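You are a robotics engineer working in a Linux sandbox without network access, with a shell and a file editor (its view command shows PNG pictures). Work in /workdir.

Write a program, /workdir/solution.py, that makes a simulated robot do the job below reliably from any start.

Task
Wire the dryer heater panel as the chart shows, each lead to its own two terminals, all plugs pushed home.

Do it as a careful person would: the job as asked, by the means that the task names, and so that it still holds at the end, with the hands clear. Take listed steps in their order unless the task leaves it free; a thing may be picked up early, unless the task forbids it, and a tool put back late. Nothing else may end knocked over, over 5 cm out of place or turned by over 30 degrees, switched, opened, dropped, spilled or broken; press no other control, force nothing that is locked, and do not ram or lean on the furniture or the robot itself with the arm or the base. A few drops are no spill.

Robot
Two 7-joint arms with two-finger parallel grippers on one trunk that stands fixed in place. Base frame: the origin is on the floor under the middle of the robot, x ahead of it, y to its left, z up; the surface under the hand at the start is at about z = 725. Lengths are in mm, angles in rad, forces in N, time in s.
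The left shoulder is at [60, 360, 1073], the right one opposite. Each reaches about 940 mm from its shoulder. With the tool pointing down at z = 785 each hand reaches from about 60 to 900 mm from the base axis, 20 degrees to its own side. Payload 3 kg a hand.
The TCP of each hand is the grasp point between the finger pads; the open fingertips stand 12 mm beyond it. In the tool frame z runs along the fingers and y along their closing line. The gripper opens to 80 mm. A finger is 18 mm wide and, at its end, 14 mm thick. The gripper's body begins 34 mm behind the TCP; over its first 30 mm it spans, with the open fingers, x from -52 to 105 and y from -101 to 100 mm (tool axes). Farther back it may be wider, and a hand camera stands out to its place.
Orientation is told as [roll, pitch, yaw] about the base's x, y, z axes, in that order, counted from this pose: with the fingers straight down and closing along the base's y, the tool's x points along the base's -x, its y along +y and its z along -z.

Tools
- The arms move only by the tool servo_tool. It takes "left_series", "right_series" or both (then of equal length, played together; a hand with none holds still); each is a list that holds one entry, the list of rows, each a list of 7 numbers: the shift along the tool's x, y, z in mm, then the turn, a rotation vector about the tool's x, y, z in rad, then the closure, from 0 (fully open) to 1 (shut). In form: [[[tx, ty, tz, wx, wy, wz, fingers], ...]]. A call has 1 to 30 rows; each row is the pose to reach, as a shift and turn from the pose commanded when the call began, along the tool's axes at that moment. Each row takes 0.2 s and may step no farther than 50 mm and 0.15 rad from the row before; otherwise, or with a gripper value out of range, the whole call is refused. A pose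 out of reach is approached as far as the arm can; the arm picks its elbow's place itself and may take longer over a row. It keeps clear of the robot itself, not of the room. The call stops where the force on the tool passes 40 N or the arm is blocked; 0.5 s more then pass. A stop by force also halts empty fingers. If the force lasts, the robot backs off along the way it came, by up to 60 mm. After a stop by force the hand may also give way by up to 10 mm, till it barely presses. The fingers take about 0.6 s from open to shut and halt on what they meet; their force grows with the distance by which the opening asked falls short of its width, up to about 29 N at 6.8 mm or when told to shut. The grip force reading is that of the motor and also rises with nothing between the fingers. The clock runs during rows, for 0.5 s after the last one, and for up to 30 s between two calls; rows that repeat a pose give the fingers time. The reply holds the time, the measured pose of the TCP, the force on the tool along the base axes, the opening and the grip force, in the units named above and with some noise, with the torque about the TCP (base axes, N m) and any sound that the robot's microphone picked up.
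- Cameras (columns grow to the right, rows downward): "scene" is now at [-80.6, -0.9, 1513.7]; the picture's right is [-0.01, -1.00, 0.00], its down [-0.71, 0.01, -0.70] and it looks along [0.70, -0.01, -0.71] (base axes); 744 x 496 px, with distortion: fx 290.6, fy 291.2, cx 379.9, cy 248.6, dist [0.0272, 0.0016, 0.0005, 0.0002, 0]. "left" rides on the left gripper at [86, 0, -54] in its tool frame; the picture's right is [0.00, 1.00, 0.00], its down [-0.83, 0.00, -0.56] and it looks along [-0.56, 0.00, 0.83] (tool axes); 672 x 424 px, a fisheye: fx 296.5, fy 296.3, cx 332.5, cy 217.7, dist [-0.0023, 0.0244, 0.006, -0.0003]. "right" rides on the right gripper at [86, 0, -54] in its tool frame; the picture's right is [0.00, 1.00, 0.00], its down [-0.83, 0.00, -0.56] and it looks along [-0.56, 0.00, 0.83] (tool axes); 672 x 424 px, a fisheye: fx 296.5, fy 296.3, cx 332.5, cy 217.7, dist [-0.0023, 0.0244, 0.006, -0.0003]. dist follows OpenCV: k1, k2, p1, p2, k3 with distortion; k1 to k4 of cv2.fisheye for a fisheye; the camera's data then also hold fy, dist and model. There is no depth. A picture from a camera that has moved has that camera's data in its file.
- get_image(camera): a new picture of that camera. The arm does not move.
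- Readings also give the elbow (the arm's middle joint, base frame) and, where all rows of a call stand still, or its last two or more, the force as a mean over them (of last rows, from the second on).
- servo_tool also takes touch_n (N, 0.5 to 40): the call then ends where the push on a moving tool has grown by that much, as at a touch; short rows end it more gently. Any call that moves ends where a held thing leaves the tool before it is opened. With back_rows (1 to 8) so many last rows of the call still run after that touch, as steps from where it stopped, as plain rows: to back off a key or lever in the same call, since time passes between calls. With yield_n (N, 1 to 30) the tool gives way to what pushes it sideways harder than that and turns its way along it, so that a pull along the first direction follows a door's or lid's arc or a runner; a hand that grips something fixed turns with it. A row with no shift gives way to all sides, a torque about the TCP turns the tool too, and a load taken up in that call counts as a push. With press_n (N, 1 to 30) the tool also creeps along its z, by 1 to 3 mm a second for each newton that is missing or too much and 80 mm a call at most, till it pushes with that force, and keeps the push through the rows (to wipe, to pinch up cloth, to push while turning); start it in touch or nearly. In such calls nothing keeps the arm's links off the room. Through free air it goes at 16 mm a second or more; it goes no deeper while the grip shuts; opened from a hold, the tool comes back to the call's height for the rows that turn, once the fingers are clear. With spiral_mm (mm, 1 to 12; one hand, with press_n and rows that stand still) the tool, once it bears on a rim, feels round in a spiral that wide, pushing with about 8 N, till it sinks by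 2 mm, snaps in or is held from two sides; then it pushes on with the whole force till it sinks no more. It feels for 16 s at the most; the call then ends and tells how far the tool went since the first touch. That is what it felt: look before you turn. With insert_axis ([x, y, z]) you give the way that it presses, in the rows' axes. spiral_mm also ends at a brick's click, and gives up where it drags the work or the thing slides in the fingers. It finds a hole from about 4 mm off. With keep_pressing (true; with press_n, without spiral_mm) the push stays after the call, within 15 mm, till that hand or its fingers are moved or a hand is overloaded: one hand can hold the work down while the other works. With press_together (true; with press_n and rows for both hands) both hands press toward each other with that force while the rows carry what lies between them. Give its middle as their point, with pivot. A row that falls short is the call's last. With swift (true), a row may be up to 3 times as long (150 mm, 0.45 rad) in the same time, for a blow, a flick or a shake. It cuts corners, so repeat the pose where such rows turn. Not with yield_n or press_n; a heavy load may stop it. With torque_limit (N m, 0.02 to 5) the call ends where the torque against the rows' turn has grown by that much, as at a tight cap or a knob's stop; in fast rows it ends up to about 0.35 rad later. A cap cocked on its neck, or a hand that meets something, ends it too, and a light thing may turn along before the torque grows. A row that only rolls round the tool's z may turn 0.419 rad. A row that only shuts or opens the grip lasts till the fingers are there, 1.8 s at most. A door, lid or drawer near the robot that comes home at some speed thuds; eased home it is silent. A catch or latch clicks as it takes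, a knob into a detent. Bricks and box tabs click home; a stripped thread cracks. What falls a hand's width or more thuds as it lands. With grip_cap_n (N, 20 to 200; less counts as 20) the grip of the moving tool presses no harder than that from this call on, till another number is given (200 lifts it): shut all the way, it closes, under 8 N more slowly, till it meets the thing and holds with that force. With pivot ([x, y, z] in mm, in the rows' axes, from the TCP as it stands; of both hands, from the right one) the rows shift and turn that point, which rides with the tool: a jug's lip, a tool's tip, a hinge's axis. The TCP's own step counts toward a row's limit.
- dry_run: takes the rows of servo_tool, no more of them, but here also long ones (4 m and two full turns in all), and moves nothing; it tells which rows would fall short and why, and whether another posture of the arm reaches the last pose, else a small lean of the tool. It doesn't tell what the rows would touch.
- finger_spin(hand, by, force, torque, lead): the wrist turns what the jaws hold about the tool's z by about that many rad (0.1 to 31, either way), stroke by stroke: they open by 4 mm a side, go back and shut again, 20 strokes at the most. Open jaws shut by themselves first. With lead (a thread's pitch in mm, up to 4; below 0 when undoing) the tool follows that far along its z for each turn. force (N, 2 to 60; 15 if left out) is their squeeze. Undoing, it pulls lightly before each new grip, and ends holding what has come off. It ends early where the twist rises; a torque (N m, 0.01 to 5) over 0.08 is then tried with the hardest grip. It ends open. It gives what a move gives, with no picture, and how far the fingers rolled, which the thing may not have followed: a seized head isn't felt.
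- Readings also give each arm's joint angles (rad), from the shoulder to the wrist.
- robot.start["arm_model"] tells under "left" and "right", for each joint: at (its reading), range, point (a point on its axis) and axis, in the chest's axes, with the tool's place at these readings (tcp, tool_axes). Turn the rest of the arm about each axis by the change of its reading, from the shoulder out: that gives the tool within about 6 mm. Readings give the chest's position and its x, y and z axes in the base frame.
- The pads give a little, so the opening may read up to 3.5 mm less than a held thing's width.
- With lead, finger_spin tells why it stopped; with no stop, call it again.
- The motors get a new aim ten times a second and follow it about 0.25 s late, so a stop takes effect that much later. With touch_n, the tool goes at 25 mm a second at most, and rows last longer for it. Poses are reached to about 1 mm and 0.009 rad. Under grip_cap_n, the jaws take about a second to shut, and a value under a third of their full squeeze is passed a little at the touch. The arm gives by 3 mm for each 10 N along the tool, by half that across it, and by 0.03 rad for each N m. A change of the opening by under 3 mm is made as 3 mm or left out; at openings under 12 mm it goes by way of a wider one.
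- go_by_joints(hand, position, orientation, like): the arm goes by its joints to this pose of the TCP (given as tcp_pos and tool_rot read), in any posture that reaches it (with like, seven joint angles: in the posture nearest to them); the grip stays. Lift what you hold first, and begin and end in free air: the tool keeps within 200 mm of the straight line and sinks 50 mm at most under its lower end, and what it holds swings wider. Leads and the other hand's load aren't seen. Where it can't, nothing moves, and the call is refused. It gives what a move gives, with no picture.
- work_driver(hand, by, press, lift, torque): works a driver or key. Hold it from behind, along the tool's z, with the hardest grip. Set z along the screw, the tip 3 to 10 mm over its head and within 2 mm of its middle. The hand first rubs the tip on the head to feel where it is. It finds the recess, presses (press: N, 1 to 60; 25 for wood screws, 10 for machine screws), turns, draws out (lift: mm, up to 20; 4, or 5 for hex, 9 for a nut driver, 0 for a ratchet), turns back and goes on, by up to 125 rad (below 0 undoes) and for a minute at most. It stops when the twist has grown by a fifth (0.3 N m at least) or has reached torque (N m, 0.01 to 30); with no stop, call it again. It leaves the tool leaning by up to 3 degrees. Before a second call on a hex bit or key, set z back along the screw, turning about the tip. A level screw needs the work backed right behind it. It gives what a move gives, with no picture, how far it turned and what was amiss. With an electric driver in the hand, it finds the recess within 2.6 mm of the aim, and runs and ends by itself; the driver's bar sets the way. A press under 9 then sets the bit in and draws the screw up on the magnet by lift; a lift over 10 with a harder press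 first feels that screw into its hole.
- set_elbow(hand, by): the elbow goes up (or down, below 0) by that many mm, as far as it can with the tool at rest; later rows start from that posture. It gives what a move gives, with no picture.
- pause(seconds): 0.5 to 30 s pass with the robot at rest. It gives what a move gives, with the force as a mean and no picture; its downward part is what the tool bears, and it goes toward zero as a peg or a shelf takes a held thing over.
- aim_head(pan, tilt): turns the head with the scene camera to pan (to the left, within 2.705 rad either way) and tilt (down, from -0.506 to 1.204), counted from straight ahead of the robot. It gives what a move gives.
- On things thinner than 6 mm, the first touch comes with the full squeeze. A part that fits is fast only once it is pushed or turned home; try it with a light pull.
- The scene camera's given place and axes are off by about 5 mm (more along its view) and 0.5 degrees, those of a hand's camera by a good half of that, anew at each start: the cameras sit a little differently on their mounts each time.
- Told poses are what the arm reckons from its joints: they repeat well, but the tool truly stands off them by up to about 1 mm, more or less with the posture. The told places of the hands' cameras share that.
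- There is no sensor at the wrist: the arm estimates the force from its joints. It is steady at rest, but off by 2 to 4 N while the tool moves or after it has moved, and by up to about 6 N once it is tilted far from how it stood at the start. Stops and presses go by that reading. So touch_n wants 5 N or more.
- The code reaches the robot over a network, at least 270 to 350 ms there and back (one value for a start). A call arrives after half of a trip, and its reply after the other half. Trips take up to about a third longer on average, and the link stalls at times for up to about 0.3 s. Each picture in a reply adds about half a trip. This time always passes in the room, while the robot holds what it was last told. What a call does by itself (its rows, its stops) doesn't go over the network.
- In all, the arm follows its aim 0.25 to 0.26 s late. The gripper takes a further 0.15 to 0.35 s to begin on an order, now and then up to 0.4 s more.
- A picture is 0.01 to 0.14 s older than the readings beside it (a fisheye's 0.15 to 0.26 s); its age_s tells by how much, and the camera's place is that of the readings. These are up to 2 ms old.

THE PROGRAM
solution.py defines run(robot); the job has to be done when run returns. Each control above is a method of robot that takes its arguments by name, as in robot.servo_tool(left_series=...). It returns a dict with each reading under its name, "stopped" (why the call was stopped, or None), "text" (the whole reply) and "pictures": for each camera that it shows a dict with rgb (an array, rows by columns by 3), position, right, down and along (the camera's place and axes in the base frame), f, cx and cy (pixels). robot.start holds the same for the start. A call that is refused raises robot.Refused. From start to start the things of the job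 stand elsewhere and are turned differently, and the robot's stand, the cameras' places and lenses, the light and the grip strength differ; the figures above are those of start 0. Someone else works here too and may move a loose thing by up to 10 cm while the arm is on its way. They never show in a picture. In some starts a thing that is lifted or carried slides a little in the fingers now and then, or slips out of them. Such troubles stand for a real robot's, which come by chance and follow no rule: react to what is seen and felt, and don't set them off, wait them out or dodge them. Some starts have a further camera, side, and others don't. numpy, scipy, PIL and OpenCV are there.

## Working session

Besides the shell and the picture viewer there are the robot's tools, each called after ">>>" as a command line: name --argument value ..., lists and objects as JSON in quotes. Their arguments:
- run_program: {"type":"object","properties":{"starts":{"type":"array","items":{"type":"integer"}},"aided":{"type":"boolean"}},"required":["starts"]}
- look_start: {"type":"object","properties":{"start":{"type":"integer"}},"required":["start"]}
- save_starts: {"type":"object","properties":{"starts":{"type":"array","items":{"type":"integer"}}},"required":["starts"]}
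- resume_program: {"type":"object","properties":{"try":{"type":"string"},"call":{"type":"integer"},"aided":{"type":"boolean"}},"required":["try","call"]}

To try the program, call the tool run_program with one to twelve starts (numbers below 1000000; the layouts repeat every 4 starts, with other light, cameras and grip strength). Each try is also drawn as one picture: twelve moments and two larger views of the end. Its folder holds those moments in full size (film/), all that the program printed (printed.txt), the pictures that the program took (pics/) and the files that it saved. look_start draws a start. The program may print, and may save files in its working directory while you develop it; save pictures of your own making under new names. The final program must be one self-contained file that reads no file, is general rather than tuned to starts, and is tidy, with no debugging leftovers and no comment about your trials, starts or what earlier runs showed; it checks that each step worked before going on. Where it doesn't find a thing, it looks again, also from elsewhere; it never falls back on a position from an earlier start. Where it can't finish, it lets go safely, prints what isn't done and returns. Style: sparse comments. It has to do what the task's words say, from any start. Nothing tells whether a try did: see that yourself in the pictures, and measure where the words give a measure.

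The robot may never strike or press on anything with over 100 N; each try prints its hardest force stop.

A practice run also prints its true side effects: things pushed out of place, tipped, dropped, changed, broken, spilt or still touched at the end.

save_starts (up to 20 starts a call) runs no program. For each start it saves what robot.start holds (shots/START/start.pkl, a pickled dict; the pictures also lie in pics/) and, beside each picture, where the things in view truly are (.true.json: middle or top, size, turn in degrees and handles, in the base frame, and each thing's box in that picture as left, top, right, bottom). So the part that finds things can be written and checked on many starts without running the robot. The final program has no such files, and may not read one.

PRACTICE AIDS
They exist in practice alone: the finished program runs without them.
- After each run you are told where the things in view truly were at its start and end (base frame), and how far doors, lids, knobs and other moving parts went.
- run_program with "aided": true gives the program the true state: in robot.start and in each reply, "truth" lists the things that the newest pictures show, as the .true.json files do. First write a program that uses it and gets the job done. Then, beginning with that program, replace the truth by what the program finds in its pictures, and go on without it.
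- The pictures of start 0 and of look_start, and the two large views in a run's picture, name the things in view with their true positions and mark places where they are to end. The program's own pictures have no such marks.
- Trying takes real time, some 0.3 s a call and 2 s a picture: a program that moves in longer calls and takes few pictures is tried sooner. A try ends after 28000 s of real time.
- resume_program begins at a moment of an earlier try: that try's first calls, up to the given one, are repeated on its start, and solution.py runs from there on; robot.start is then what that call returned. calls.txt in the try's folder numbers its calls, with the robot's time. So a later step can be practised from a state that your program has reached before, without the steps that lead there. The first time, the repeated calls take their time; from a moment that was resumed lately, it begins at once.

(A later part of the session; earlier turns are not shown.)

```bash
cd /workdir; cat src/m5_plan.py; sed -n 1,270p src/m6_job.py
```

```text
# ----------------------------------------------------------------- planning

LEAN = 23.5
SEAT = np.array([0.5, 0.0, 8.8])


def holding(tip, yaw, lean=LEAN):
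    """The pose of a hand that holds a plug upright, with its tip at this point, at this angle to the fingers."""
    R = attitude(yaw, 90 - lean)
    return tip + UP * NOSE - R @ SEAT, R


def approach(hand):
    """The way that a hand goes to a hanging plug, and the side of it that the hand keeps to."""
    yaw = -85 * SIDE[hand]
    return heading(yaw), -heading(yaw + 90) * SIDE[hand]


def shortfall(distance, wanted):
    return np.maximum(0, 1 - np.asarray(distance) / wanted) ** 2


def price(option):
    return option[0]


def shifted(pose, by):
    return pose[0] + by, pose[1]


def arches(a, b):
    """Courses that a cord between two terminals may take, from upright to fallen over either way."""
    share, flop = np.linspace(0, 1, 17)[:, None], np.radians(np.arange(-75, 76, 25))[:, None, None]
    rise = 1.75 * np.sqrt(max(CORD ** 2 - 1.1 * norm(b - a) ** 2, 0)) * share * (1 - share)
    sideways = unit(np.cross(UP, b - a))
    return a + (b - a) * share ** 2 * (3 - 2 * share) + UP * 33 + rise * (UP * np.cos(flop) + sideways * np.sin(flop))


class Planner:
    """Chooses the order of the leads and how the hands stand, to keep clear of what is plugged already."""

    YAWS = np.arange(-110, 41, 10)

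    def __init__(self, arms, panel, wiring):
        self.arms, self.sockets, self.wiring = arms, panel.sockets, wiring
        self.cords = {colour: arches(*self.sockets[list(pair)]) for colour, pair in wiring.items()}
        self.ease, self.hazards, self.as_second = {}, {}, {}
        for (colour, pair), hand in itertools.product(wiring.items(), HANDS):
            for terminal, mate in (pair, pair[::-1]):
                key, yaws = (hand, terminal), SIDE[hand] * self.YAWS
                poses = [holding(self.sockets[terminal] - UP * PIN, yaw) for yaw in yaws]
                self.ease[key] = np.array([arms[hand].strain(*pose) for pose in poses])
                self.hazards[key] = {c: np.array([self.hazard(pose, [c]) for pose in poses])
                                     for c in wiring if c != colour}
                away = unit(self.sockets[terminal] - self.sockets[mate])
                self.as_second[key] = np.array([self.bump(pose, mate) + 2 * max(0, away @ heading(yaw))
                                                for pose, yaw in zip(poses, yaws)])

    def bump(self, pose, terminal, gap=20):
        """Cost of the gripper coming near a seated plug."""
        room = clearance(pose, self.sockets[terminal] + np.outer([4, 14, 24, 33], UP), gap) - [6, 6, 6, 2]
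        return 5 * shortfall(room, 6).sum() + 0.2 * shortfall(room, 20).sum()

    def hazard(self, pose, colours, gap=20):
        """Cost of bumping these leads, or of getting the camera under their cords."""
        cost, back = 0, unit(pose[1][:, 0] * [1, 1, 0])
        for colour in colours:
            cords = self.cords[colour]
            behind, aside, above = np.moveaxis((cords - pose[0]) @ np.c_[back, np.cross(UP, back), UP], -1, 0)
            cost += 20 * ((behind > 45) & (behind < 150) & (np.abs(aside) < 32) & (above > -10)).any(1).mean()
            cost += 0.02 * shortfall(clearance(pose, cords.reshape(-1, 3), gap), 15).sum()
            cost += sum(self.bump(pose, terminal, gap) for terminal in self.wiring[colour])
        return cost

    def stance(self, hand, terminal, done, second=False):
        """Cost and yaw of the best way for a hand to stand over a terminal."""
        key = hand, terminal
        costs = self.ease[key] + sum(self.hazards[key][c] for c in done) + second * self.as_second[key]
        return costs.min(), SIDE[hand] * float(self.YAWS[costs.argmin()])

    def ways(self, colour, done):
        """(cost, first hand, its terminal and yaw, the other's yaw), best first."""
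        found, pair = [], self.wiring[colour]
        for first, (a, b) in itertools.product(HANDS, (pair, pair[::-1])):
            (cost, yaw), (more, later) = self.stance(first, a, done), self.stance(OTHER[first], b, done, True)
            crossed = SIDE[first] * (self.sockets[b] - self.sockets[a])[1] > 30
            found.append((cost + more + 1.5 * crossed, first, a, yaw, later))
        return sorted(found)

    def order(self, done):
        """The remaining leads, in the order that is least in its own way."""
        @functools.cache
        def rest(done):
            options = [(0, ())] * (len(done) == len(self.wiring))
            for colour in set(self.wiring) - done:
                cost, later = rest(done | {colour})
                options.append((cost + self.ways(colour, done)[0][0], (colour, *later)))
            return min(options)
        return rest(frozenset(done))[1]

    def arms_apart(self, poses):
        links = {hand: self.arms[hand].links(*poses[hand]) for hand in HANDS}
        return min(hands_apart(*poses.values()), norm(links["left"][:, None] - links["right"]).min() - 150,
                   *(clearance(poses[hand], links[OTHER[hand]]).min() - 70 for hand in HANDS))

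    def waiting(self, first, terminal, yaw, later, done):
        """Cost and pose of the best place for the second hand to wait in while the first plug goes in."""
        socket, second, side = self.sockets[terminal], OTHER[first], SIDE[first]
        over, options = [holding(socket + UP * h, yaw) for h in (-PIN, 40)], []
        for way, facing in itertools.product(range(-30, 61, 15), range(20, 101, 20)):
            toward = heading(-side * (90 + way))
            pose = holding(socket + toward * 130 + UP * 90, side * facing)
            cost = 20 * shortfall(min(hands_apart(o, pose) for o in over), 70) + self.hazard(pose, done)
            cost += 0.3 * max(0, -toward @ heading(yaw)) + 0.3 * (1 + toward @ heading(side * facing))
            options.append((cost + abs(side * facing - later) / 300, pose))
        options = [(cost + 20 * shortfall(self.arms_apart({first: over[0], second: pose}), 70)
                    + self.arms[second].strain(*pose), pose) for cost, pose in sorted(options, key=price)[:8]]
        return min(options, key=price)

    def route(self, colour, done):
        """The hand that goes first, its terminal and yaw, and the pose that the other waits in."""
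        best = (np.inf, None)
        for cost, first, a, yaw, later in self.ways(colour, done):
            if cost < best[0]:
                more, pose = self.waiting(first, a, yaw, later, done)
                best = min(best, (cost + more, (first, a, yaw, pose)), key=price)
        if best[1] is None:
            raise Trouble(f"the {colour} lead's terminals are out of reach")
        return best[1]


# ---------------------------------------------------------------------- job

# where the pin feels for the hole: (ahead, left) of the place sighted
PROBES = [(ahead - 0.5, 0) for ahead in (0, -2.8, 2.8, -5.6, 5.6, -8.4, 8.4)] + [
    (ahead - 0.5, left) for ahead in (-1.5, 1.5, -4.5, 4.5) for left in (-2.2, 2.2)]


class Job:
    def __init__(self, robot):
        self.rig = Rig(robot)
        self.troubles = (Trouble, robot.Refused)
        self.panel = self.planner = None
        self.wiring = {}
        self.plugged = set()
        self.hang = {}  # for each hand that holds the lead: how far ahead and below its free end hangs
        self.upright = {}  # for each hand that holds a plug ready for plugging in: its angle to the fingers
        self.misses = 0

    def done(self):
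        return [colour for colour, pair in self.wiring.items() if self.plugged.issuperset(pair)]

    def check_grips(self):
        """Bring up to date what the hands hold; returns whether all is as it was."""
        before = len(self.hang), len(self.upright)
        for hand in list(self.hang):
            if self.rig.gap(hand) < 0.9:
                self.release(hand, 22)
            elif self.rig.gap(hand) < 8.5:
                self.upright.pop(hand, None)
        return before == (len(self.hang), len(self.upright))

    def confirm_grips(self):
        if not self.check_grips():
            raise Trouble("a plug slipped in the fingers")

    def release(self, hand, opening):
        self.hang.pop(hand, None)
        self.upright.pop(hand, None)
        self.rig.fingers(hand, opening)

    # ---- places

    def stage(self):
        """Where plugs change hands: over the bare table in front of the panel."""
        return np.r_[(self.panel.centre - self.panel.R[:, 0] * 172)[:2], TABLE_Z + 70]

    def station(self, hand, back, up, facing, pitch):
        """A pose on the hand's own side of the stage, facing it."""
        yaw = -facing * SIDE[hand]
        return self.stage() - heading(yaw) * back + UP * up, attitude(yaw, pitch)

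    def perch(self, hand):
        """The pose in which the free end of the hand's lead hangs at the stage."""
        return self.station(hand, *self.hang[hand], 90, 90)

    def rest(self, hand):
        return np.array([520.0, SIDE[hand] * 380, 1000]), attitude(-25 * SIDE[hand], 85)

    def park(self, hand):
        """Take an empty hand up, back and out of the other's way."""
        rig = self.rig
        p, R = rig.pose(hand)
        if norm(p - self.rest(hand)[0]) > 10:
            if p[2] < 940:
                back = p - R[:, 2] * 45
                rig.go(hand, (back, R), rig.arms[hand].within_reach(np.r_[back[:2], 950], R), step=12)
            rig.go(hand, self.rest(hand))
            rig.swing(hand, self.rest(hand))

    # ---- looking

    def spot_panel(self):
        """Look over the table, from more places if need be, till the panel's pattern of holes is found."""
        rig = self.rig
        for ahead, aside, yaw, pitch, distance in ((760, 20, -15, 100, 310), (760, 120, -5, 105, 400),
                                                   (680, 60, -30, 100, 330), (820, 160, 0, 95, 340)):
            views = []
            for hand in HANDS:
                pose = viewpoint([ahead, aside * SIDE[hand], BLOCK_Z], yaw * SIDE[hand], pitch, distance)
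                if rig.arms[hand].solve(*pose) is not None:
                    rig.swing(hand, pose)
                    views.append(rig.look(hand))
                    rig.swing(hand, self.rest(hand))
            for some in (views, views[:1], views[1:]):
                rough = some and find_panel(some)
                panel = rough and next(filter(None, (match_terminals(view, rough) for view in views)), None)
                if panel:
                    return panel
        raise Trouble("the panel was not found")

    def survey(self):
        """Find the panel, and calibrate both cameras on its terminals."""
        rig, views = self.rig, []
        for hand in HANDS:
            rig.swing(hand, self.rest(hand))
        panel = self.spot_panel()
        for hand in HANDS:
            side = SIDE[hand]
            for aim, yaw, pitch, distance in (([0, 0], -20, 90, 280), ([0, 50], -75, 65, 220),
                                              ([0, 50], 20, 95, 220), ([-30, 70], -40, 110, 190)):
                pose = viewpoint(panel.centre + [aim[0], aim[1] * side, 0], yaw * side, pitch, distance)
                if rig.arms[hand].solve(*pose) is not None:
                    rig.swing(hand, pose)
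                    views.append(rig.look(hand))
            rig.swing(hand, self.rest(hand))
        self.panel, rig.mount = calibrate(views, panel)

    def study_chart(self):
        """Read the chart until two pictures of it agree."""
        rig, readings = self.rig, []
        middle = self.panel.centre + self.panel.R @ [280, 0, 90]
        for views in (((0, 20, 52, 350), (0, -20, 50, 320)), ((20, 60, 58, 400), (-10, 120, 52, 350))):
            for hand in HANDS:
                for yaw, aside, pitch, distance in views:
                    target = middle + [0, aside * SIDE[hand], 10]
                    pose = viewpoint(target, -yaw * SIDE[hand], pitch, distance)
                    if not self.wiring and rig.arms[hand].solve(*pose) is not None:
                        rig.swing(hand, pose)
                        reading = read_chart(rig.look(hand), middle)
                        self.wiring = reading if reading in readings else {}
                        readings += [reading] if reading else []
                self.park(hand)
        if not self.wiring:
            raise Trouble("the chart could not be read")
        self.planner = Planner(rig.arms, self.panel, self.wiring)

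    def inspect(self):
        """Look at the panel from both sides, and strike off the plugs that are not in their terminals."""
        rig, views = self.rig, []
        for hand in HANDS:
            rig.fingers(hand, 80)
            rig.swing(hand, viewpoint(self.panel.centre + [0, 60 * SIDE[hand], 0], -10 * SIDE[hand], 95, 320))
            views.append(rig.look(hand))
            self.park(hand)
        self.plugged = {terminal for colour, pair in self.wiring.items() for terminal in pair
                        if terminal in self.plugged and seated(views, self.panel, terminal, colour)}

    # ---- lifting a lead from the table

    def hold_cost(self, hand, pose, opening, clutter):
        tips = pose[0] + np.array([[x, y * (opening / 2 + 14), 0] for x in (-9, 9) for y in (-1, 1)]) @ pose[1].T
        return (self.rig.arms[hand].strain(*pose) + 12 * shortfall(self.panel.distance(tips).min(), 5)
                + 4 * min(1.5, shortfall(clearance(pose, clutter, opening).min(initial=99), 5))
                + 0.3 * self.planner.hazard(pose, self.done(), opening))

    def best_hold(self, hand, top, lead):
        """(pose, distance from the plug, things around) of the best way to take a lead, or None."""
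        clutter, best = top.clutter(lead), (12, None)
        for point, yaw, inward in lead.holds():
            pose = np.r_[point, TABLE_Z + 13], attitude(yaw)
            cost = 1.5 * (inward > 0) + inward / 60 + abs(yaw) / 180
            cost += self.hold_cost(hand, pose, 18 if inward else 26, clutter)
            best = min(best, (cost, (pose, inward, clutter)), key=price)
        return best[1]

    def find_lead(self, colour):
        """The hand that is to lift this lead, and its hold."""
        rig = self.rig
        for ahead, aside, yaw, pitch in ((-15, 320, -5, 105), (-150, 90, -60, 105), (60, 400, 25, 110),
                                         (170, 120, -30, 100)):
            for hand in HANDS:
                middle = self.panel.centre + [ahead, SIDE[hand] * aside, TABLE_Z - BLOCK_Z]
                pose = viewpoint(middle, yaw * SIDE[hand], pitch, 320)
                if rig.arms[hand].solve(*pose) is None:
                    continue
                rig.fingers(hand, 80)
                rig.swing(hand, pose)
                top = TableTop(rig.look(hand), self.panel, middle, (250, 260))
                lead = top.lead(colour)
                hold = lead and self.best_hold(hand, top, lead)
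                if hold:
                    return hand, hold
                rig.swing(hand, self.rest(hand))
        raise Trouble(f"the {colour} lead was not found")

    def grasp(self, hand, colour, pose):
        """Look at the lead from close by and grip it; returns the hold."""
        rig = self.rig
        rig.opening[hand] = 80
        for _ in range(4):
            rig.go(hand, shifted(pose, UP * 150))
            top = TableTop(rig.look(hand), self.panel, pose[0] - pose[1][:, 0] * 40, (160, 160))
            lead = top.lead(colour, 70)
            hold = lead and self.best_hold(hand, top, lead)
            if not hold:
                raise Trouble(f"the {colour} lead is no longer where it was")
            moved, (pose, inward, _) = norm(hold[0][0] - pose[0]), hold
            if moved < 25:
                break
        rig.opening[hand] = 18 if inward else 26
        rig.go(hand, shifted(pose, UP * 150), shifted(pose, UP * 20), step=20)
        touched = rig.move({hand: [shifted(pose, UP * (-3 if inward else 1.7))]}, step=0.8 if inward else 1.5, touch_n=12)
        if touched or inward:
            rig.ease_off(hand, 0.4)
        if rig.pose(hand)[0][2] > pose[0][2] + 5:
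            raise Trouble(f"a finger met something above the {colour} lead")
        if not inward:
            rig.fingers(hand, 15)
        gap = rig.fingers(hand, 0)
        if not (0.9 < gap < 3.5 if inward else 8.5 < gap < 13.5):
            self.release(hand, 26)
            raise Trouble(f"the fingers missed the {colour} lead")
        return hold

    def drag_clear(self, hand, pose, inward, clutter):
        """Draw a lead by its cord to where the fingers have room for its plug; returns the hold expected there."""
        plug = shifted(pose, pose[1][:, 0] * inward)
        ways = [heading(way) * length for way in range(0, 360, 30) for length in (25, 45, 70)]
        way = min(ways, key=lambda way: self.hold_cost(hand, shifted(plug, way), 46, clutter) + norm(way) / 100
                  + self.hold_cost(hand, shifted(pose, way), 26, clutter) + 20 * ((plug[0] + way)[0] < self.stage()[0]))
        self.rig.go(hand, shifted(pose, UP * 8), shifted(pose, way + UP * 8), shifted(pose, way + UP * 2), step=6)
        self.release(hand, 20)
        self.rig.go(hand, shifted(pose, way + UP * 60), step=15)
        return shifted(plug, way)

    def lift(self, colour):
        """Take a lead from the table by one end, if possible by its plug."""
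        hand, (pose, _, _) = self.find_lead(colour)
        self.rig.swing(hand, shifted(pose, UP * 200))
        for drags_left in (2, 1, 0):
            pose, inward, clutter = self.grasp(hand, colour, pose)
            if not (inward and drags_left):
                break
            pose = self.drag_clear(hand, pose, inward, clutter)
        self.hang[hand] = 58, max(CORD + 24 - inward, 195) if inward else CORD + 4
        self.misses = 0

    def raise_to_stage(self, hand):
        rig, place = self.rig, self.perch(hand)
        p, R = rig.pose(hand)
        if norm(p[:2] - self.stage()[:2]) > 90:
            height = 1030 if p[2] < 760 else 1090
            above = rig.arms[hand].within_reach(np.r_[p[:2], height], R)
            rig.move({hand: [above]}, step=18)
            rig.go(hand, (np.r_[place[0][0], p[1], height], attitude(np.clip(bearing(-R[:, 0]), -45, 45))), step=18)
        rig.go(hand, place, step=18)

    def lay_down(self, hand):
        """Lay the hanging lead on the table beside the panel."""
        start = np.r_[(self.panel.centre + self.panel.R @ [0, 350 * SIDE[hand], 0])[:2], TABLE_Z]
        self.raise_to_stage(hand)
        course = (([-150, 0, 305], 90), ([110, 0, 305], 70), ([110, 0, 200], 80), ([50, 0, 110], 95),
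                  ([-40, 0, 35], 110))
        poses = (self.rig.arms[hand].within_reach(start + place, attitude(0, pitch)) for place, pitch in course)
        self.rig.go(hand, *poses, step=15)
        self.release(hand, 30)
        self.park(hand)

    # ---- taking the hanging plug

    def locate(self, hand):
        """The hanging plug, from three pictures of this hand and one of the other; None if it is not seen."""
        rig, holder = self.rig, OTHER[hand]
        rig.opening[hand] = 80
        if norm(rig.pose(hand)[0] - self.stage()) > 200:
            rig.swing(hand, self.station(hand, 190, 140, 85, 80))
        for up in (70, 90, 60):
            rig.go(holder, shifted(self.perch(holder), UP * 80), step=10)
            rig.go(hand, self.station(hand, 95, up, 40, 80), step=20)
            without = rig.look(hand)
            rig.go(holder, self.perch(holder), step=6)
            rig.wait(3)
            watch, views = self.station(hand, 90, up, 85, 80), [rig.look(hand)]
            views[0].ground = without.rgb
            for aside in (30, -30):
                rig.go(hand, shifted(watch, watch[1][:, 1] * aside * SIDE[hand]), step=20)
                rig.wait(1)
                views.append(rig.look(hand))
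            plug = Hanging([*views, rig.look(holder)], self.stage())
            self.confirm_grips()
```

```bash
cd /workdir; sed -n 270,540p src/m6_job.py; cat src/dbg.py dev/x4.py dev/x10.py
```

```text
            self.confirm_grips()
            if plug.found:
                return plug
        return None

    def reach_for(self, hand, plug, pitch, roll):
        """Put the open fingers round the hanging plug, leaning and keeping to one side to spare the cord."""
        rig, (ahead, aside) = self.rig, approach(hand)
        R = turn(ahead * np.radians(roll) * SIDE[hand]) @ attitude(bearing(ahead), 90 - LEAN + pitch)
        goal, followed = (plug.middle - R @ SEAT + aside * 11 - ahead * 0.8, R), 0
        lane = shifted(goal, aside * (5 + 3 * self.misses))
        rig.go(hand, shifted(lane, -ahead * 60))
        if hand == "left":
            rig.lower_elbow(hand, 1260)  # turns the bulge of this forearm away from the other hand
        rig.go(hand, lane, step=8)
        for tolerance in (1.8, 2.2, 3.5):
            rig.go(hand, shifted(goal, ahead * followed), step=3)
            rig.settle(hand, shifted(goal, ahead * followed))
            rig.wait(1.5)
            moved = drift(plug.views[-1], rig.look(OTHER[hand]), plug.middle) @ ahead
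            if abs(moved - followed) < tolerance:
                return
            if abs(moved) > 10:
                break
            followed = moved
        raise Trouble("the hanging plug gave way to the gripper")

    def take(self, hand, colour):
        """Grip the hanging plug pin down."""
        rig, (ahead, aside) = self.rig, approach(hand)
        plug = self.locate(hand) if self.misses < 3 else None
        pitch, roll = np.degrees(np.arcsin(plug.axis @ np.c_[ahead, aside])) if plug else (0, 0)
        if not (plug and plug.colour in (colour, None) and -60 < pitch < 16 and abs(roll) < 35):
            self.park(hand)
            self.lay_down(OTHER[hand])
            raise Trouble(f"no {colour} plug hung fit to be taken")
        own_pitch = np.clip(pitch, -28, 8)
        self.misses += 1
        try:
            self.reach_for(hand, plug, own_pitch, np.clip(10 + roll, 10, 25))
            if not 8.5 < rig.fingers(hand, 0) < 13:
                raise Trouble("the fingers missed the hanging plug")
        except Trouble:
            self.release(hand, 80)
            rig.go(hand, shifted(rig.pose(hand), -ahead * 60), step=15)
            raise
        self.hang[hand], self.misses = (46, 195), 0
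        self.upright[hand] = LEAN + pitch - own_pitch

    def carry(self, paths):
        """Move both hands with the lead between them, stopping if the cord comes taut."""
        self.rig.go_both(paths, step=15, touch_n=14)
        self.confirm_grips()

    def level(self):
        """Bring both hands level at the stage, with too little slack for the cord to loop over a gripper."""
        rig = self.rig
        low, high = sorted(HANDS, key=lambda hand: rig.pose(hand)[0][2])
        if max(norm(rig.pose(hand)[0][:2] - self.stage()[:2]) for hand in HANDS) > 120:
            rise = UP * max(930 - rig.pose(low)[0][2], 0)
            self.carry({hand: [shifted(rig.pose(hand), rise), self.station(hand, 78, 170, 80, 66)] for hand in HANDS})
        elif rig.pose(high)[0][2] > rig.pose(low)[0][2] + 120:
            more = 0.7 * (self.hang[high][1] - 195)
            back = shifted(rig.pose(low), self.panel.R @ [-25, (65 + more) * SIDE[low], 25])
            try:
                self.carry({low: [back, self.station(low, 80 + more, 120, 85, 66)],
                            high: [self.station(high, 65, 165 + more, 90, 80), self.station(high, 80 + more, 120, 85, 66)]})
            except Trouble:
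                if self.check_grips():
                    self.leave_to(high)
                raise

    def leave_to(self, keeper):
        """One hand rises; the other sinks and lets its end hang."""
        rig, other = self.rig, OTHER[keeper]
        rig.move({keeper: [self.station(keeper, 50, 190, 90, 66)], other: [self.station(other, 55, 45, 85, 70)]},
                 step=15, touch_n=18)
        self.confirm_grips()
        self.release(other, 80)
        rig.go_both({keeper: [self.perch(keeper)], other: [self.station(other, 90, 60, 85, 80)]}, step=10)

    # ---- plugging in

    def sight(self, hand, terminal, yaw):
        """Where to aim at the terminal, by what the camera shows of it and of the fingers."""
        socket, views = self.panel.sockets[terminal], []
        for height in (30, 12):
            self.rig.go(hand, holding(socket + UP * height, yaw, self.upright[hand]), step=8, touch_n=14)
            views.append(self.rig.look(hand))
        offset = np.mean([finger_offset(view) for view in views])
        return socket + panel_shift(views, self.panel, socket) - heading(yaw + 90) * offset

    def probe(self, hand, level):
        """Set the pin down lightly; returns whether it sinks on under a little more force, as it does in a hole.

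        Returns None if the pin meets nothing.
        """
        rig, heights = self.rig, []
        rig.go(hand, shifted(level, UP * 8), step=10)
        rig.settle(hand, shifted(level, UP * 8))
        for force in (6, 12):
            if not rig.move({hand: [shifted(level, -UP * (force + 5))]}, step=1.0, touch_n=force):
                return None
            heights.append(rig.pose(hand)[0][2])
        return heights[0] - heights[1] > 0.9

    def press(self, hand, level, yaw, heard):
        """Push on a plug whose pin is in the hole, rocking it a little; returns whether it has snapped home.

        The arm gives way sideways under load, which would jam the pin, so each step takes that back.
        """
        rig = self.rig
        for ahead, force in ((0, 21), (1.5, 21), (-1.5, 21), (-3, 21), (3, 21), (0, 28)):
            for _ in range(6):
                astray = (rig.pose(hand)[0] - level[0] - heading(yaw) * ahead) * [1, 1, 0]
                missing = force - rig.force(hand)[2]
                if "snap" in rig.sounds[heard:] or (missing < 2.5 and norm(astray) < 0.5):
                    break
                rig.nudge(hand, -astray - UP * np.clip(0.4 * missing, -2, 3))
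        return "snap" in rig.sounds[heard:]

    def firm_down(self, hand):
        """Push a plug that has snapped in to the bottom of its terminal."""
        for _ in range(7):
            missing = 21 - self.rig.force(hand)[2]
            if missing < 3:
                break
            self.rig.nudge(hand, -UP * min(0.4 * missing, 3))
        self.rig.ease_off(hand)

    def push_in(self, hand, terminal, yaw):
        """Find the hole with the pin, push the plug in till it snaps, and let it go."""
        rig = self.rig
        socket, heard = self.sight(hand, terminal, yaw), len(rig.sounds)
        for ahead, left in PROBES:
            self.confirm_grips()
            level = holding(socket + heading(yaw) * ahead + heading(yaw + 90) * left, yaw, self.upright[hand])
            sank = self.probe(hand, level)
            entered = sank or "snap" in rig.sounds[heard:]
            if entered and self.press(hand, level, yaw, heard):
                self.plugged.add(terminal)
                self.firm_down(hand)
                self.release(hand, 22)
                return
            rig.go(hand, rig.pose(hand), (np.r_[rig.pose(hand)[0][:2], level[0][2] + 8], level[1]), step=5)
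            if entered or sank is None:
                break
        del self.upright[hand]
        raise Trouble(f"the plug did not go into terminal {terminal + 1}")

    def plug_first(self, colour):
        """Carry both plugs from the stage to the panel, and push one in."""
        first, terminal, yaw, waiting = self.planner.route(colour, self.done())
        over = [holding(self.panel.sockets[terminal] + UP * height, yaw) for height in (150, 30)]
        self.level()
        self.carry({first: [self.station(first, 78, 170, 80, 66), *over],
                    OTHER[first]: [self.station(OTHER[first], 78, 170, 80, 66), shifted(waiting, UP * 60), waiting]})
        self.push_in(first, terminal, yaw)
        self.park(first)

    def plug_second(self, hand, terminal, mate):
        sockets = self.panel.sockets
        yaw = self.planner.stance(hand, terminal, self.done(), True)[1]
        height = np.clip(np.sqrt(max(165 ** 2 - norm(sockets[terminal] - sockets[mate]) ** 2, 0)) - PIN, 40, 95)
        self.rig.go(hand, holding(sockets[terminal] + UP * height, yaw), step=12)
        self.push_in(hand, terminal, yaw)
        self.park(hand)

    def unplug(self, terminal):
        """Pull a plug out again, so that its lead can be taken afresh."""
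        rig, socket, done = self.rig, self.panel.sockets[terminal], self.done()
        hand = min(set(HANDS) - set(self.hang), key=lambda hand: self.planner.stance(hand, terminal, done))
        yaw = self.planner.stance(hand, terminal, done)[1]
        for other in self.hang:
            rig.go(other, shifted(rig.pose(other), UP * 50), self.planner.waiting(hand, terminal, yaw, 0, done)[1],
                   step=12)
        grip = holding(socket - UP * PIN, yaw)
        behind = shifted(grip, -heading(yaw) * 22)
        rig.opening[hand] = 24
        rig.go(hand, shifted(behind, UP * 170))
        rig.go(hand, behind, grip, step=5, touch_n=12)
        self.plugged.discard(terminal)
        if not 8.5 < rig.fingers(hand, 0) < 13:
            self.release(hand, 24)
            raise Trouble(f"there is no plug in terminal {terminal + 1}")
        self.hang[hand], self.upright[hand] = (46, 195), LEAN
        rig.go(hand, shifted(grip, UP * 30), step=3)

    # ---- the whole job

    def advance(self, colour):
        """Do the next step for this lead, whatever state it is in."""
        self.confirm_grips()
        held, pair = list(self.hang), self.wiring[colour]
        home = [terminal for terminal in pair if terminal in self.plugged]
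        if home and self.upright:
            self.plug_second(held[0], sum(pair) - home[0], home[0])
        elif home:
            self.unplug(home[0])
        elif not held:
            self.lift(colour)
        elif len(held) == 1:
            self.raise_to_stage(held[0])
            self.take(OTHER[held[0]], colour)
        elif len(self.upright) < 2:
            self.level()
            self.leave_to(max(held, key=lambda hand: hand in self.upright))
        else:
            self.plug_first(colour)

    def clear_hands(self):
        """Park the hands that hold nothing."""
        self.check_grips()
        for hand in sorted(set(HANDS) - set(self.hang), key=lambda hand: -self.rig.pose(hand)[0][2]):
            self.release(hand, max(self.rig.opening[hand], 22))
            self.park(hand)

    def attempt(self, step, *arguments):
        try:
            step(*arguments)
            return True
        except self.troubles as trouble:
            print("Setback:", trouble)
            return False

    def connect(self, colour):
        setbacks = 0
        while colour not in self.done() and setbacks < 8:
            if not self.attempt(self.advance, colour):
                setbacks += 1
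                self.attempt(self.clear_hands)
        self.put_away()

    def put_away(self):
        """Lay down what is still held, and park both hands."""
        self.attempt(self.clear_hands)
        if len(self.hang) == 2:
            self.attempt(self.level)
        if len(self.hang) == 2 and not self.attempt(self.leave_to, "right"):
            self.release("left", 30)
        self.attempt(self.clear_hands)
        for hand in list(self.hang):
            if not self.attempt(self.lay_down, hand):
                self.release(hand, 30)
        self.attempt(self.clear_hands)

    def work(self):
        for step in (self.survey, self.study_chart):
            if not any(self.attempt(step) for _ in range(3)):
                print("Not done: no lead is wired.")
                return
        for _ in range(3):
            for colour in self.planner.order(self.done()):
                self.connect(colour)
                self.attempt(self.inspect)
        missing = [colour for colour in self.wiring if colour not in self.done()]
        print(f"Not done: the {', '.join(missing)} lead." if missing else "All leads are plugged in as the chart shows.")


def run(robot):
    Job(robot).work()

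# ---- development only
import pickle as _pk, time as _time, os as _os
np.set_printoptions(precision=1, suppress=True, linewidth=200)
_call = Rig.call
def _logged(self, name, **k):
    self.n = getattr(self, 'n', 0) + 1
    o = _call(self, name, **k)
    self.reply = o
    extra = [l for l in o['text'].split('\n') if l.strip() and not any(l.startswith(s) for s in ('t:', 'left_', 'right_', 'chest', 'head ', 'left joints', 'right joints', 'stops so far'))]
    if 'heard: snap' in extra: extra=[e for e in extra if 'snap' not in e and 'as much as was asked' not in e]
    extra=[e for e in extra if 'as much as was asked' not in e or k.get('touch_n') in (14,18)]
    if name != 'get_image' and extra:
        print('   [%d %s t=%s] %s' % (self.n, name, o.get('t'), [e[:150].replace('the force on the tool changed by as much as was asked; the commanded pose now lies on the row', 'TOUCH').split("'s line")[0] for e in extra]))
    if name == 'get_image':
        self.truth = o.get('truth')
    return o
Rig.call = _logged
_look = Rig.look
def _saved(self, hand, tag=''):
    v = _look(self, hand)
    pic = dict(self.reply['pictures'][hand])
    pic['rgb'] = cv2.imencode('.png', pic['rgb'])[1]
    import sys
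    who = tag or sys._getframe(1).f_code.co_name
    v.n = self.n
    _pk.dump(dict(pic=pic, hand=hand, pose=v.pose, mount=self.mount[hand], truth=self.truth, gap=self.gap(hand), other=self.pose(OTHER[hand]), other_gap=self.gap(OTHER[hand]), note=getattr(self, 'note', None)), open('v%04d_%s_%s.pkl' % (self.n, hand, who), 'wb'))
    return v
Rig.look = _saved

_MODEL = {'left': {'at': [0.15882, 0.20525, 0.11414, 1.98165, -0.02845, 0.95644, 0.28658], 'range': [[-2.86234, 2.86234], [-1.72788, 1.72788], [-2.86234, 2.86234], [0.10472, 3.03687], [-2.86234, 2.86234], [-0.57596, 3.12414], [-3.64774, 2.07694]], 'point': [[60.0, 360.0, 0.0], [60.0, 360.0, 0.0], [123.6, 349.8, 309.4], [201.4, 327.8, 292.7], [548.5, 227.8, 138.6], [548.5, 227.8, 138.6], [632.9, 202.9, 31.5]], 'axis': [[0.0, 0.0, -1.0], [0.1582, 0.9874, 0.0], [-0.2013, 0.0323, -0.979], [0.2672, 0.9634, -0.0232], [-0.7835, 0.2312, 0.5767], [0.2831, 0.9591, 0.0], [0.0004, -0.0002, 1.0]], 'slides': [False, False, False, False, False, False, False], 'tcp': [632.8, 203.0, -68.5], 'tool_axes': [[-1.0, 0.0005, 0.0004], [0.0005, 1.0, 0.0002], [-0.0004, 0.0002, -1.0]]}, 'right': {'at': [0.2248, -0.05096, 0.07924, 2.36841, 0.00576, 0.82449, 0.30037], 'range': [[-2.86234, 2.86234], [-1.72788, 1.72788], [-2.86234, 2.86234], [0.10472, 3.03687], [-2.86234, 2.86234], [-0.57596, 3.12414], [-3.64774, 2.07694]], 'point': [[60.0, -360.0, 0.0], [60.0, -360.0, 0.0], [44.3, -363.6, 315.6], [122.9, -338.9, 319.8], [445.5, -238.6, 119.5], [445.5, -238.6, 119.5], [529.5, -212.6, 12.5]], 'axis': [[0.0, 0.0, 1.0], [-0.2229, 0.9748, 0.0], [-0.0497, -0.0114, 0.9987], [-0.2992, 0.9542, -0.004], [0.7011, 0.217, -0.6793], [-0.2955, 0.9553, 0.0002], [-0.0004, 0.0, -1.0]], 'slides': [False, False, False, False, False, False, False], 'tcp': [529.5, -212.6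, -87.5], 'tool_axes': [[-1.0, 0.0003, 0.0004], [0.0003, 1.0, 0.0], [-0.0004, 0.0, -1.0]]}}
_init = Rig.__init__
def _resumed(self, robot):
    if 'arm_model' not in robot.start:
        robot.start['arm_model'] = _MODEL
    _init(self, robot)
    self.opening = {h: (0 if self.gap(h) < 14 else min(80, self.gap(h))) for h in HANDS}
Rig.__init__ = _resumed
# logging against the truth; the truth steers nothing
def _wrap(cls,name,before=None,after=None):
    f=getattr(cls,name)
    def g(self,*a,**k):
        if before: before(self,*a,**k)
        r=f(self,*a,**k)
        if after: after(self,r,*a,**k)
        return r
    setattr(cls,name,g)
def _plugs(rig,colour): return [t for t in (rig.truth or []) if t['name']==colour+' plug']
def _held(job,hand,tag):
    rig=job.rig; rig.look(hand,tag); p,R=rig.pose(hand); T=_plugs(rig,rig.note)
    if T:
        t=min(T,key=lambda t:norm(t['centre']-p)); m=R.T@(t['centre']-p); d=m-SEAT
        print('  ',tag,hand,'ahead %.1f left %.1f down %.1f'%(-.9*d[0]+.44*d[2],d[1],.44*d[0]+.9*d[2]),'tilt',t.get('tilt'),'gap',rig.gap(hand),'lean %.0f'%job.upright.get(hand,-99))
def _start(job,colour):
    job.rig.note=colour; print('=====',colour,job.rig.n,job.rig.reading['t'])
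_wrap(Job,'connect',_start)
def _located(job,r,hand):
    T=_plugs(job.rig,job.rig.note); t=min(T,key=lambda t:t['centre'][2]) if T else None
    if r is None: print('NOHANG',job.rig.n,t and (t['centre'],t['tilt'])); return
    print('   hang',job.rig.n,hand,r.middle-job.stage(),'err',t and r.middle-t['centre'],'tilt',t and (t.get('tilt'),t.get('yaw')),np.degrees(np.arcsin(r.axis[:2])).round(),np.round(r.scores*100),r.colour)
_wrap(Job,'locate',None,_located)
_dr=drift
def drift(a,b,p):
    r=_dr(a,b,p); print('   pushed %.1f'%(r@approach(OTHER[b.hand])[0])); return r
_wrap(Job,'take',None,lambda j,r,h,c:_held(j,h,'taken'))
def _sighted(j,r,h,t,y):
    _held(j,h,'hover'); j.np=0; j.shift=(r-j.panel.sockets[t])@np.c_[heading(y),heading(y+90),UP]; j.pl=[]
_wrap(Job,'sight',None,_sighted)
_mv=Rig.move
def _move(self,paths,step=30.,**o):
    r=_mv(self,paths,step,**o); self.zs=getattr(self,'zs',[])[-3:]+[self.pose(next(iter(paths)))[0][2]]; return r
Rig.move=_move
def _probed(j,r,h,level):
    j.pl.append('%.1f/%.1f'%tuple(z-level[0][2] for z in j.rig.zs[-2:]))
    if len(j.pl) in (6,14): print('   probes',*j.pl); _held(j,h,'probing')
_wrap(Job,'probe',None,_probed)
def _pb(j,h,l,y,k): j.n0=j.rig.n
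def _pa(j,r,h,l,y,k):
    j.pl.append('P%d%s'%(j.rig.n-j.n0,'+' if r else '-'))
    if not r: print('   press failed',j.rig.n,*j.pl); _held(j,h,'pressed')
_wrap(Job,'press',_pb,_pa)
_wrap(Job,'push_in',None,lambda j,r,h,t,y:print('   in' if len(j.pl)<6 else 'SLOW in',j.rig.n,'T%d'%(t+1),h,y,'shift',j.shift,'end %.1f'%(j.rig.pose(h)[0][2]-holding(j.panel.sockets[t],y)[0][2]),len(j.pl),*j.pl[-4:]))
_wrap(Job,'drag_clear',None,lambda j,r,h,p,i,c:print('   dragged',p[0],i,r[0]))
_wrap(Job,'lift',None,lambda j,r,c:[print('   lifted',j.rig.n,h,j.rig.pose(h)[0],j.rig.gap(h),j.hang[h]) for h in j.hang])
_wrap(Job,'study_chart',None,lambda j,r:print('  ',j.panel.centre,j.wiring,j.rig.n))
_se=seated; _S=[]
def seated(views,panel,t,c):
    r=_se(views,panel,t,c); _S.append('%d:%.0f/%.0f%s'%(t+1,100*max(seated.info[0]),100*max(seated.info[1]),'' if r else ' OUT')); return r
def _insp(j,r):
    print('OUT' if 'OUT' in str(_S) else '   seated',' '.join(_S)); _S.clear()
_wrap(Job,'inspect',None,_insp)
def _attempt(self,step,*a):
    import traceback
    try: step(*a); return True
    except self.troubles as e:
        print('Setback',self.rig.n,getattr(self.rig,'note',''),'<'.join(f.name for f in traceback.extract_tb(e.__traceback__)[::-1] if f.name not in('g','_attempt','advance')),str(e)[:130])
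        for h in HANDS: self.rig.look(h,'setback')
        self.nset=getattr(self,'nset',0)+1
        if self.nset>=24: raise RuntimeError('too many')
        return False
Job.attempt=_attempt
_run=run
def run(robot):
    import traceback,builtins,io
    log=open('log.txt','w'); real=builtins.print; keep=[]
    def quiet(*a,**k):
        s=io.StringIO(); real(*a,file=s); log.write(s.getvalue()); log.flush(); keep.append(s.getvalue().rstrip())
    globals()['print']=quiet
    try: _run(robot)
    except Exception as e:
        quiet('EXC',' < '.join('%s:%d'%(f.name,f.lineno) for f in traceback.extract_tb(e.__traceback__)[::-1] if f.name!='g'),repr(e)[:300])
    real('\n'.join(l[:160] for l in keep if not l.startswith(('   ','====')))[-600:])
# development only: lets a held plug go at chosen moments, to exercise the recovery steps
KINDS=['R1','G','F1','R2','H','F2','G2','N']
_F=dict(k=0,kind=None,seen=set())
def _drop(rig,h):
    print('FAULT',_F['kind'],rig.n,rig.note,h,rig.pose(h)[0]); _F['kind']=None
    rig.fingers(h,34); rig.wait(1.5); rig.fingers(h,0)
def _sched(job,colour):
    if not _F['seen']: _F['k']=int(abs(sum(job.rig.robot.start['pictures']['scene']['position']))*1000/7)%len(KINDS)
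    if colour not in _F['seen']:
        _F['seen'].add(colour); _F['kind']=KINDS[_F['k']%len(KINDS)]; _F['k']+=1; _F['n']=0
_wrap(Job,'connect',_sched)
def _al(j,r,c):
    if _F['kind']=='A0':
        h=list(j.hang)[0]; j.rig.go(h,shifted(j.rig.pose(h),UP*90),step=18); _drop(j.rig,h)
_wrap(Job,'lift',None,_al)
_mv2=Rig.move
def _move2(self,paths,step=30.,**o):
    import sys
    r=_mv2(self,paths,step,**o); f=sys._getframe(1); names=[]
    while f: names.append(f.f_code.co_name); f=f.f_back
    if 'raise_to_stage' in names and _F['kind'] in ('A1','B','C'):
        _F['n']+=1
        if _F['n']=={'A1':1,'B':2,'C':3}[_F['kind']]: _drop(self,list(paths)[0]); return 'what it held left the tool'
    return r
Rig.move=_move2
_carry=Job.carry
def _carry2(j,paths):
    if _F['kind'] in ('F1','F2') and len(list(paths.values())[0])==3:
        j.rig.go_both({h:p[:2] for h,p in paths.items()},step=15); _drop(j.rig,list(paths)[_F['kind']=='F2'])
        raise Trouble('what it held left the tool')
    _carry(j,paths)
Job.carry=_carry2
def _ap(j,r,h,t,y):
    if _F['kind']=='G': _drop(j.rig,OTHER[h])
_wrap(Job,'push_in',None,_ap)
def _as(j,r,h,t,y):
    if _F['kind']=='H' or (_F['kind']=='G2' and len(j.hang)==1): _drop(j.rig,h)
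_wrap(Job,'sight',None,_as)
_pi=Job.push_in
def _pi2(j,h,t,y):
    if _F['kind']=='R1' or (_F['kind']=='R2' and len(j.hang)==1):
        print('FAULT',_F['kind'],j.rig.n,j.rig.note,h); _F['kind']=None; del j.upright[h]; raise Trouble('regrip')
    _pi(j,h,t,y)
Job.push_in=_pi2
def _bt(j,h,c):
    if _F['kind']=='L': print('FAULT L',j.rig.n,c); _F['kind']=None; j.misses=3
_wrap(Job,'take',_bt)
```

```bash
cd /workdir; cat dev/st.py; ls runs | tail -40; python3 dev/st.py runs/045_*; python3 dev/st.py runs/043_* runs/042_*
```

```text
import sys,re,glob,numpy as np
rows=[];P=[];pushed=[]
for d in sys.argv[1:]:
    clean=True
    for l in open(d+'/log.txt'):
        if l.startswith('====='): clean=True
        if l.startswith(('FAULT','Setback')): clean=False
        if not clean: continue
        m=re.search(r'hover (\w+) ahead (\S+) left (\S+) down (\S+) tilt (\S+)',l)
        if m: rows.append([float(x) for x in m.groups()[1:]])
        m=re.search(r' P(\d+)([+-])\s*$',l)
        if m: P.append(int(m[1])*(1 if m[2]=='+' else -1))
        m=re.search(r'pushed (\S+)',l)
        if m: pushed.append(float(m[1]))
np.set_printoptions(precision=1,suppress=True,linewidth=200)
if rows:
    r=np.array(rows); print(len(r),'ahead left down tilt'); print(np.percentile(r,[0,5,25,50,75,95,100],axis=0).T); print('tilt',np.bincount(r[:,3].astype(int)))
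print('press',dict(zip(*[x.tolist() for x in np.unique(P,return_counts=True)]))); print('pushed',len(pushed),np.percentile(pushed,[0,5,25,50,75,90,95,100]))
037_start31
037_start32
037_start33
037_start34
037_start35
037_start36
037_start37
037_start38
038_start28
039_start101
039_start102
039_start103
039_start104
039_start105
039_start106
039_start107
039_start108
039_start109
039_start31
040_start106
041_start106
042_start106
043_start40
043_start41
043_start42
043_start43
043_start44
043_start45
044_start46
044_start47
044_start48
044_start49
045_start50
045_start51
045_start52
045_start53
045_start54
045_start55
046_start51
047_start55
62 ahead left down tilt
[[ -1.6  -0.1   0.9   1.6   2.3   3.6 110. ]
 [-64.5  -1.1  -0.4   0.    0.2   0.9   1.4]
 [-81.3  -1.5   1.6   2.4   3.6   4.3   5.2]
 [  0.    0.    1.    1.    2.    3.    5. ]]
tilt [10 28 18  5  0  1]
press {-21: 1, 0: 4, 2: 1, 3: 25, 4: 30, 5: 4, 6: 1, 11: 1, 12: 1, 13: 2, 15: 1}
pushed 77 [-1.4 -0.1  0.1  0.5  1.3  1.8  2.1  2.6]Traceback (most recent call last):
  File "/workdir/dev/st.py", line 5, in <module>
    for l in open(d+'/log.txt'):
             ~~~~^^^^^^^^^^^^^^
FileNotFoundError: [Errno 2] No such file or directory: 'runs/042_start106/log.txt'
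```

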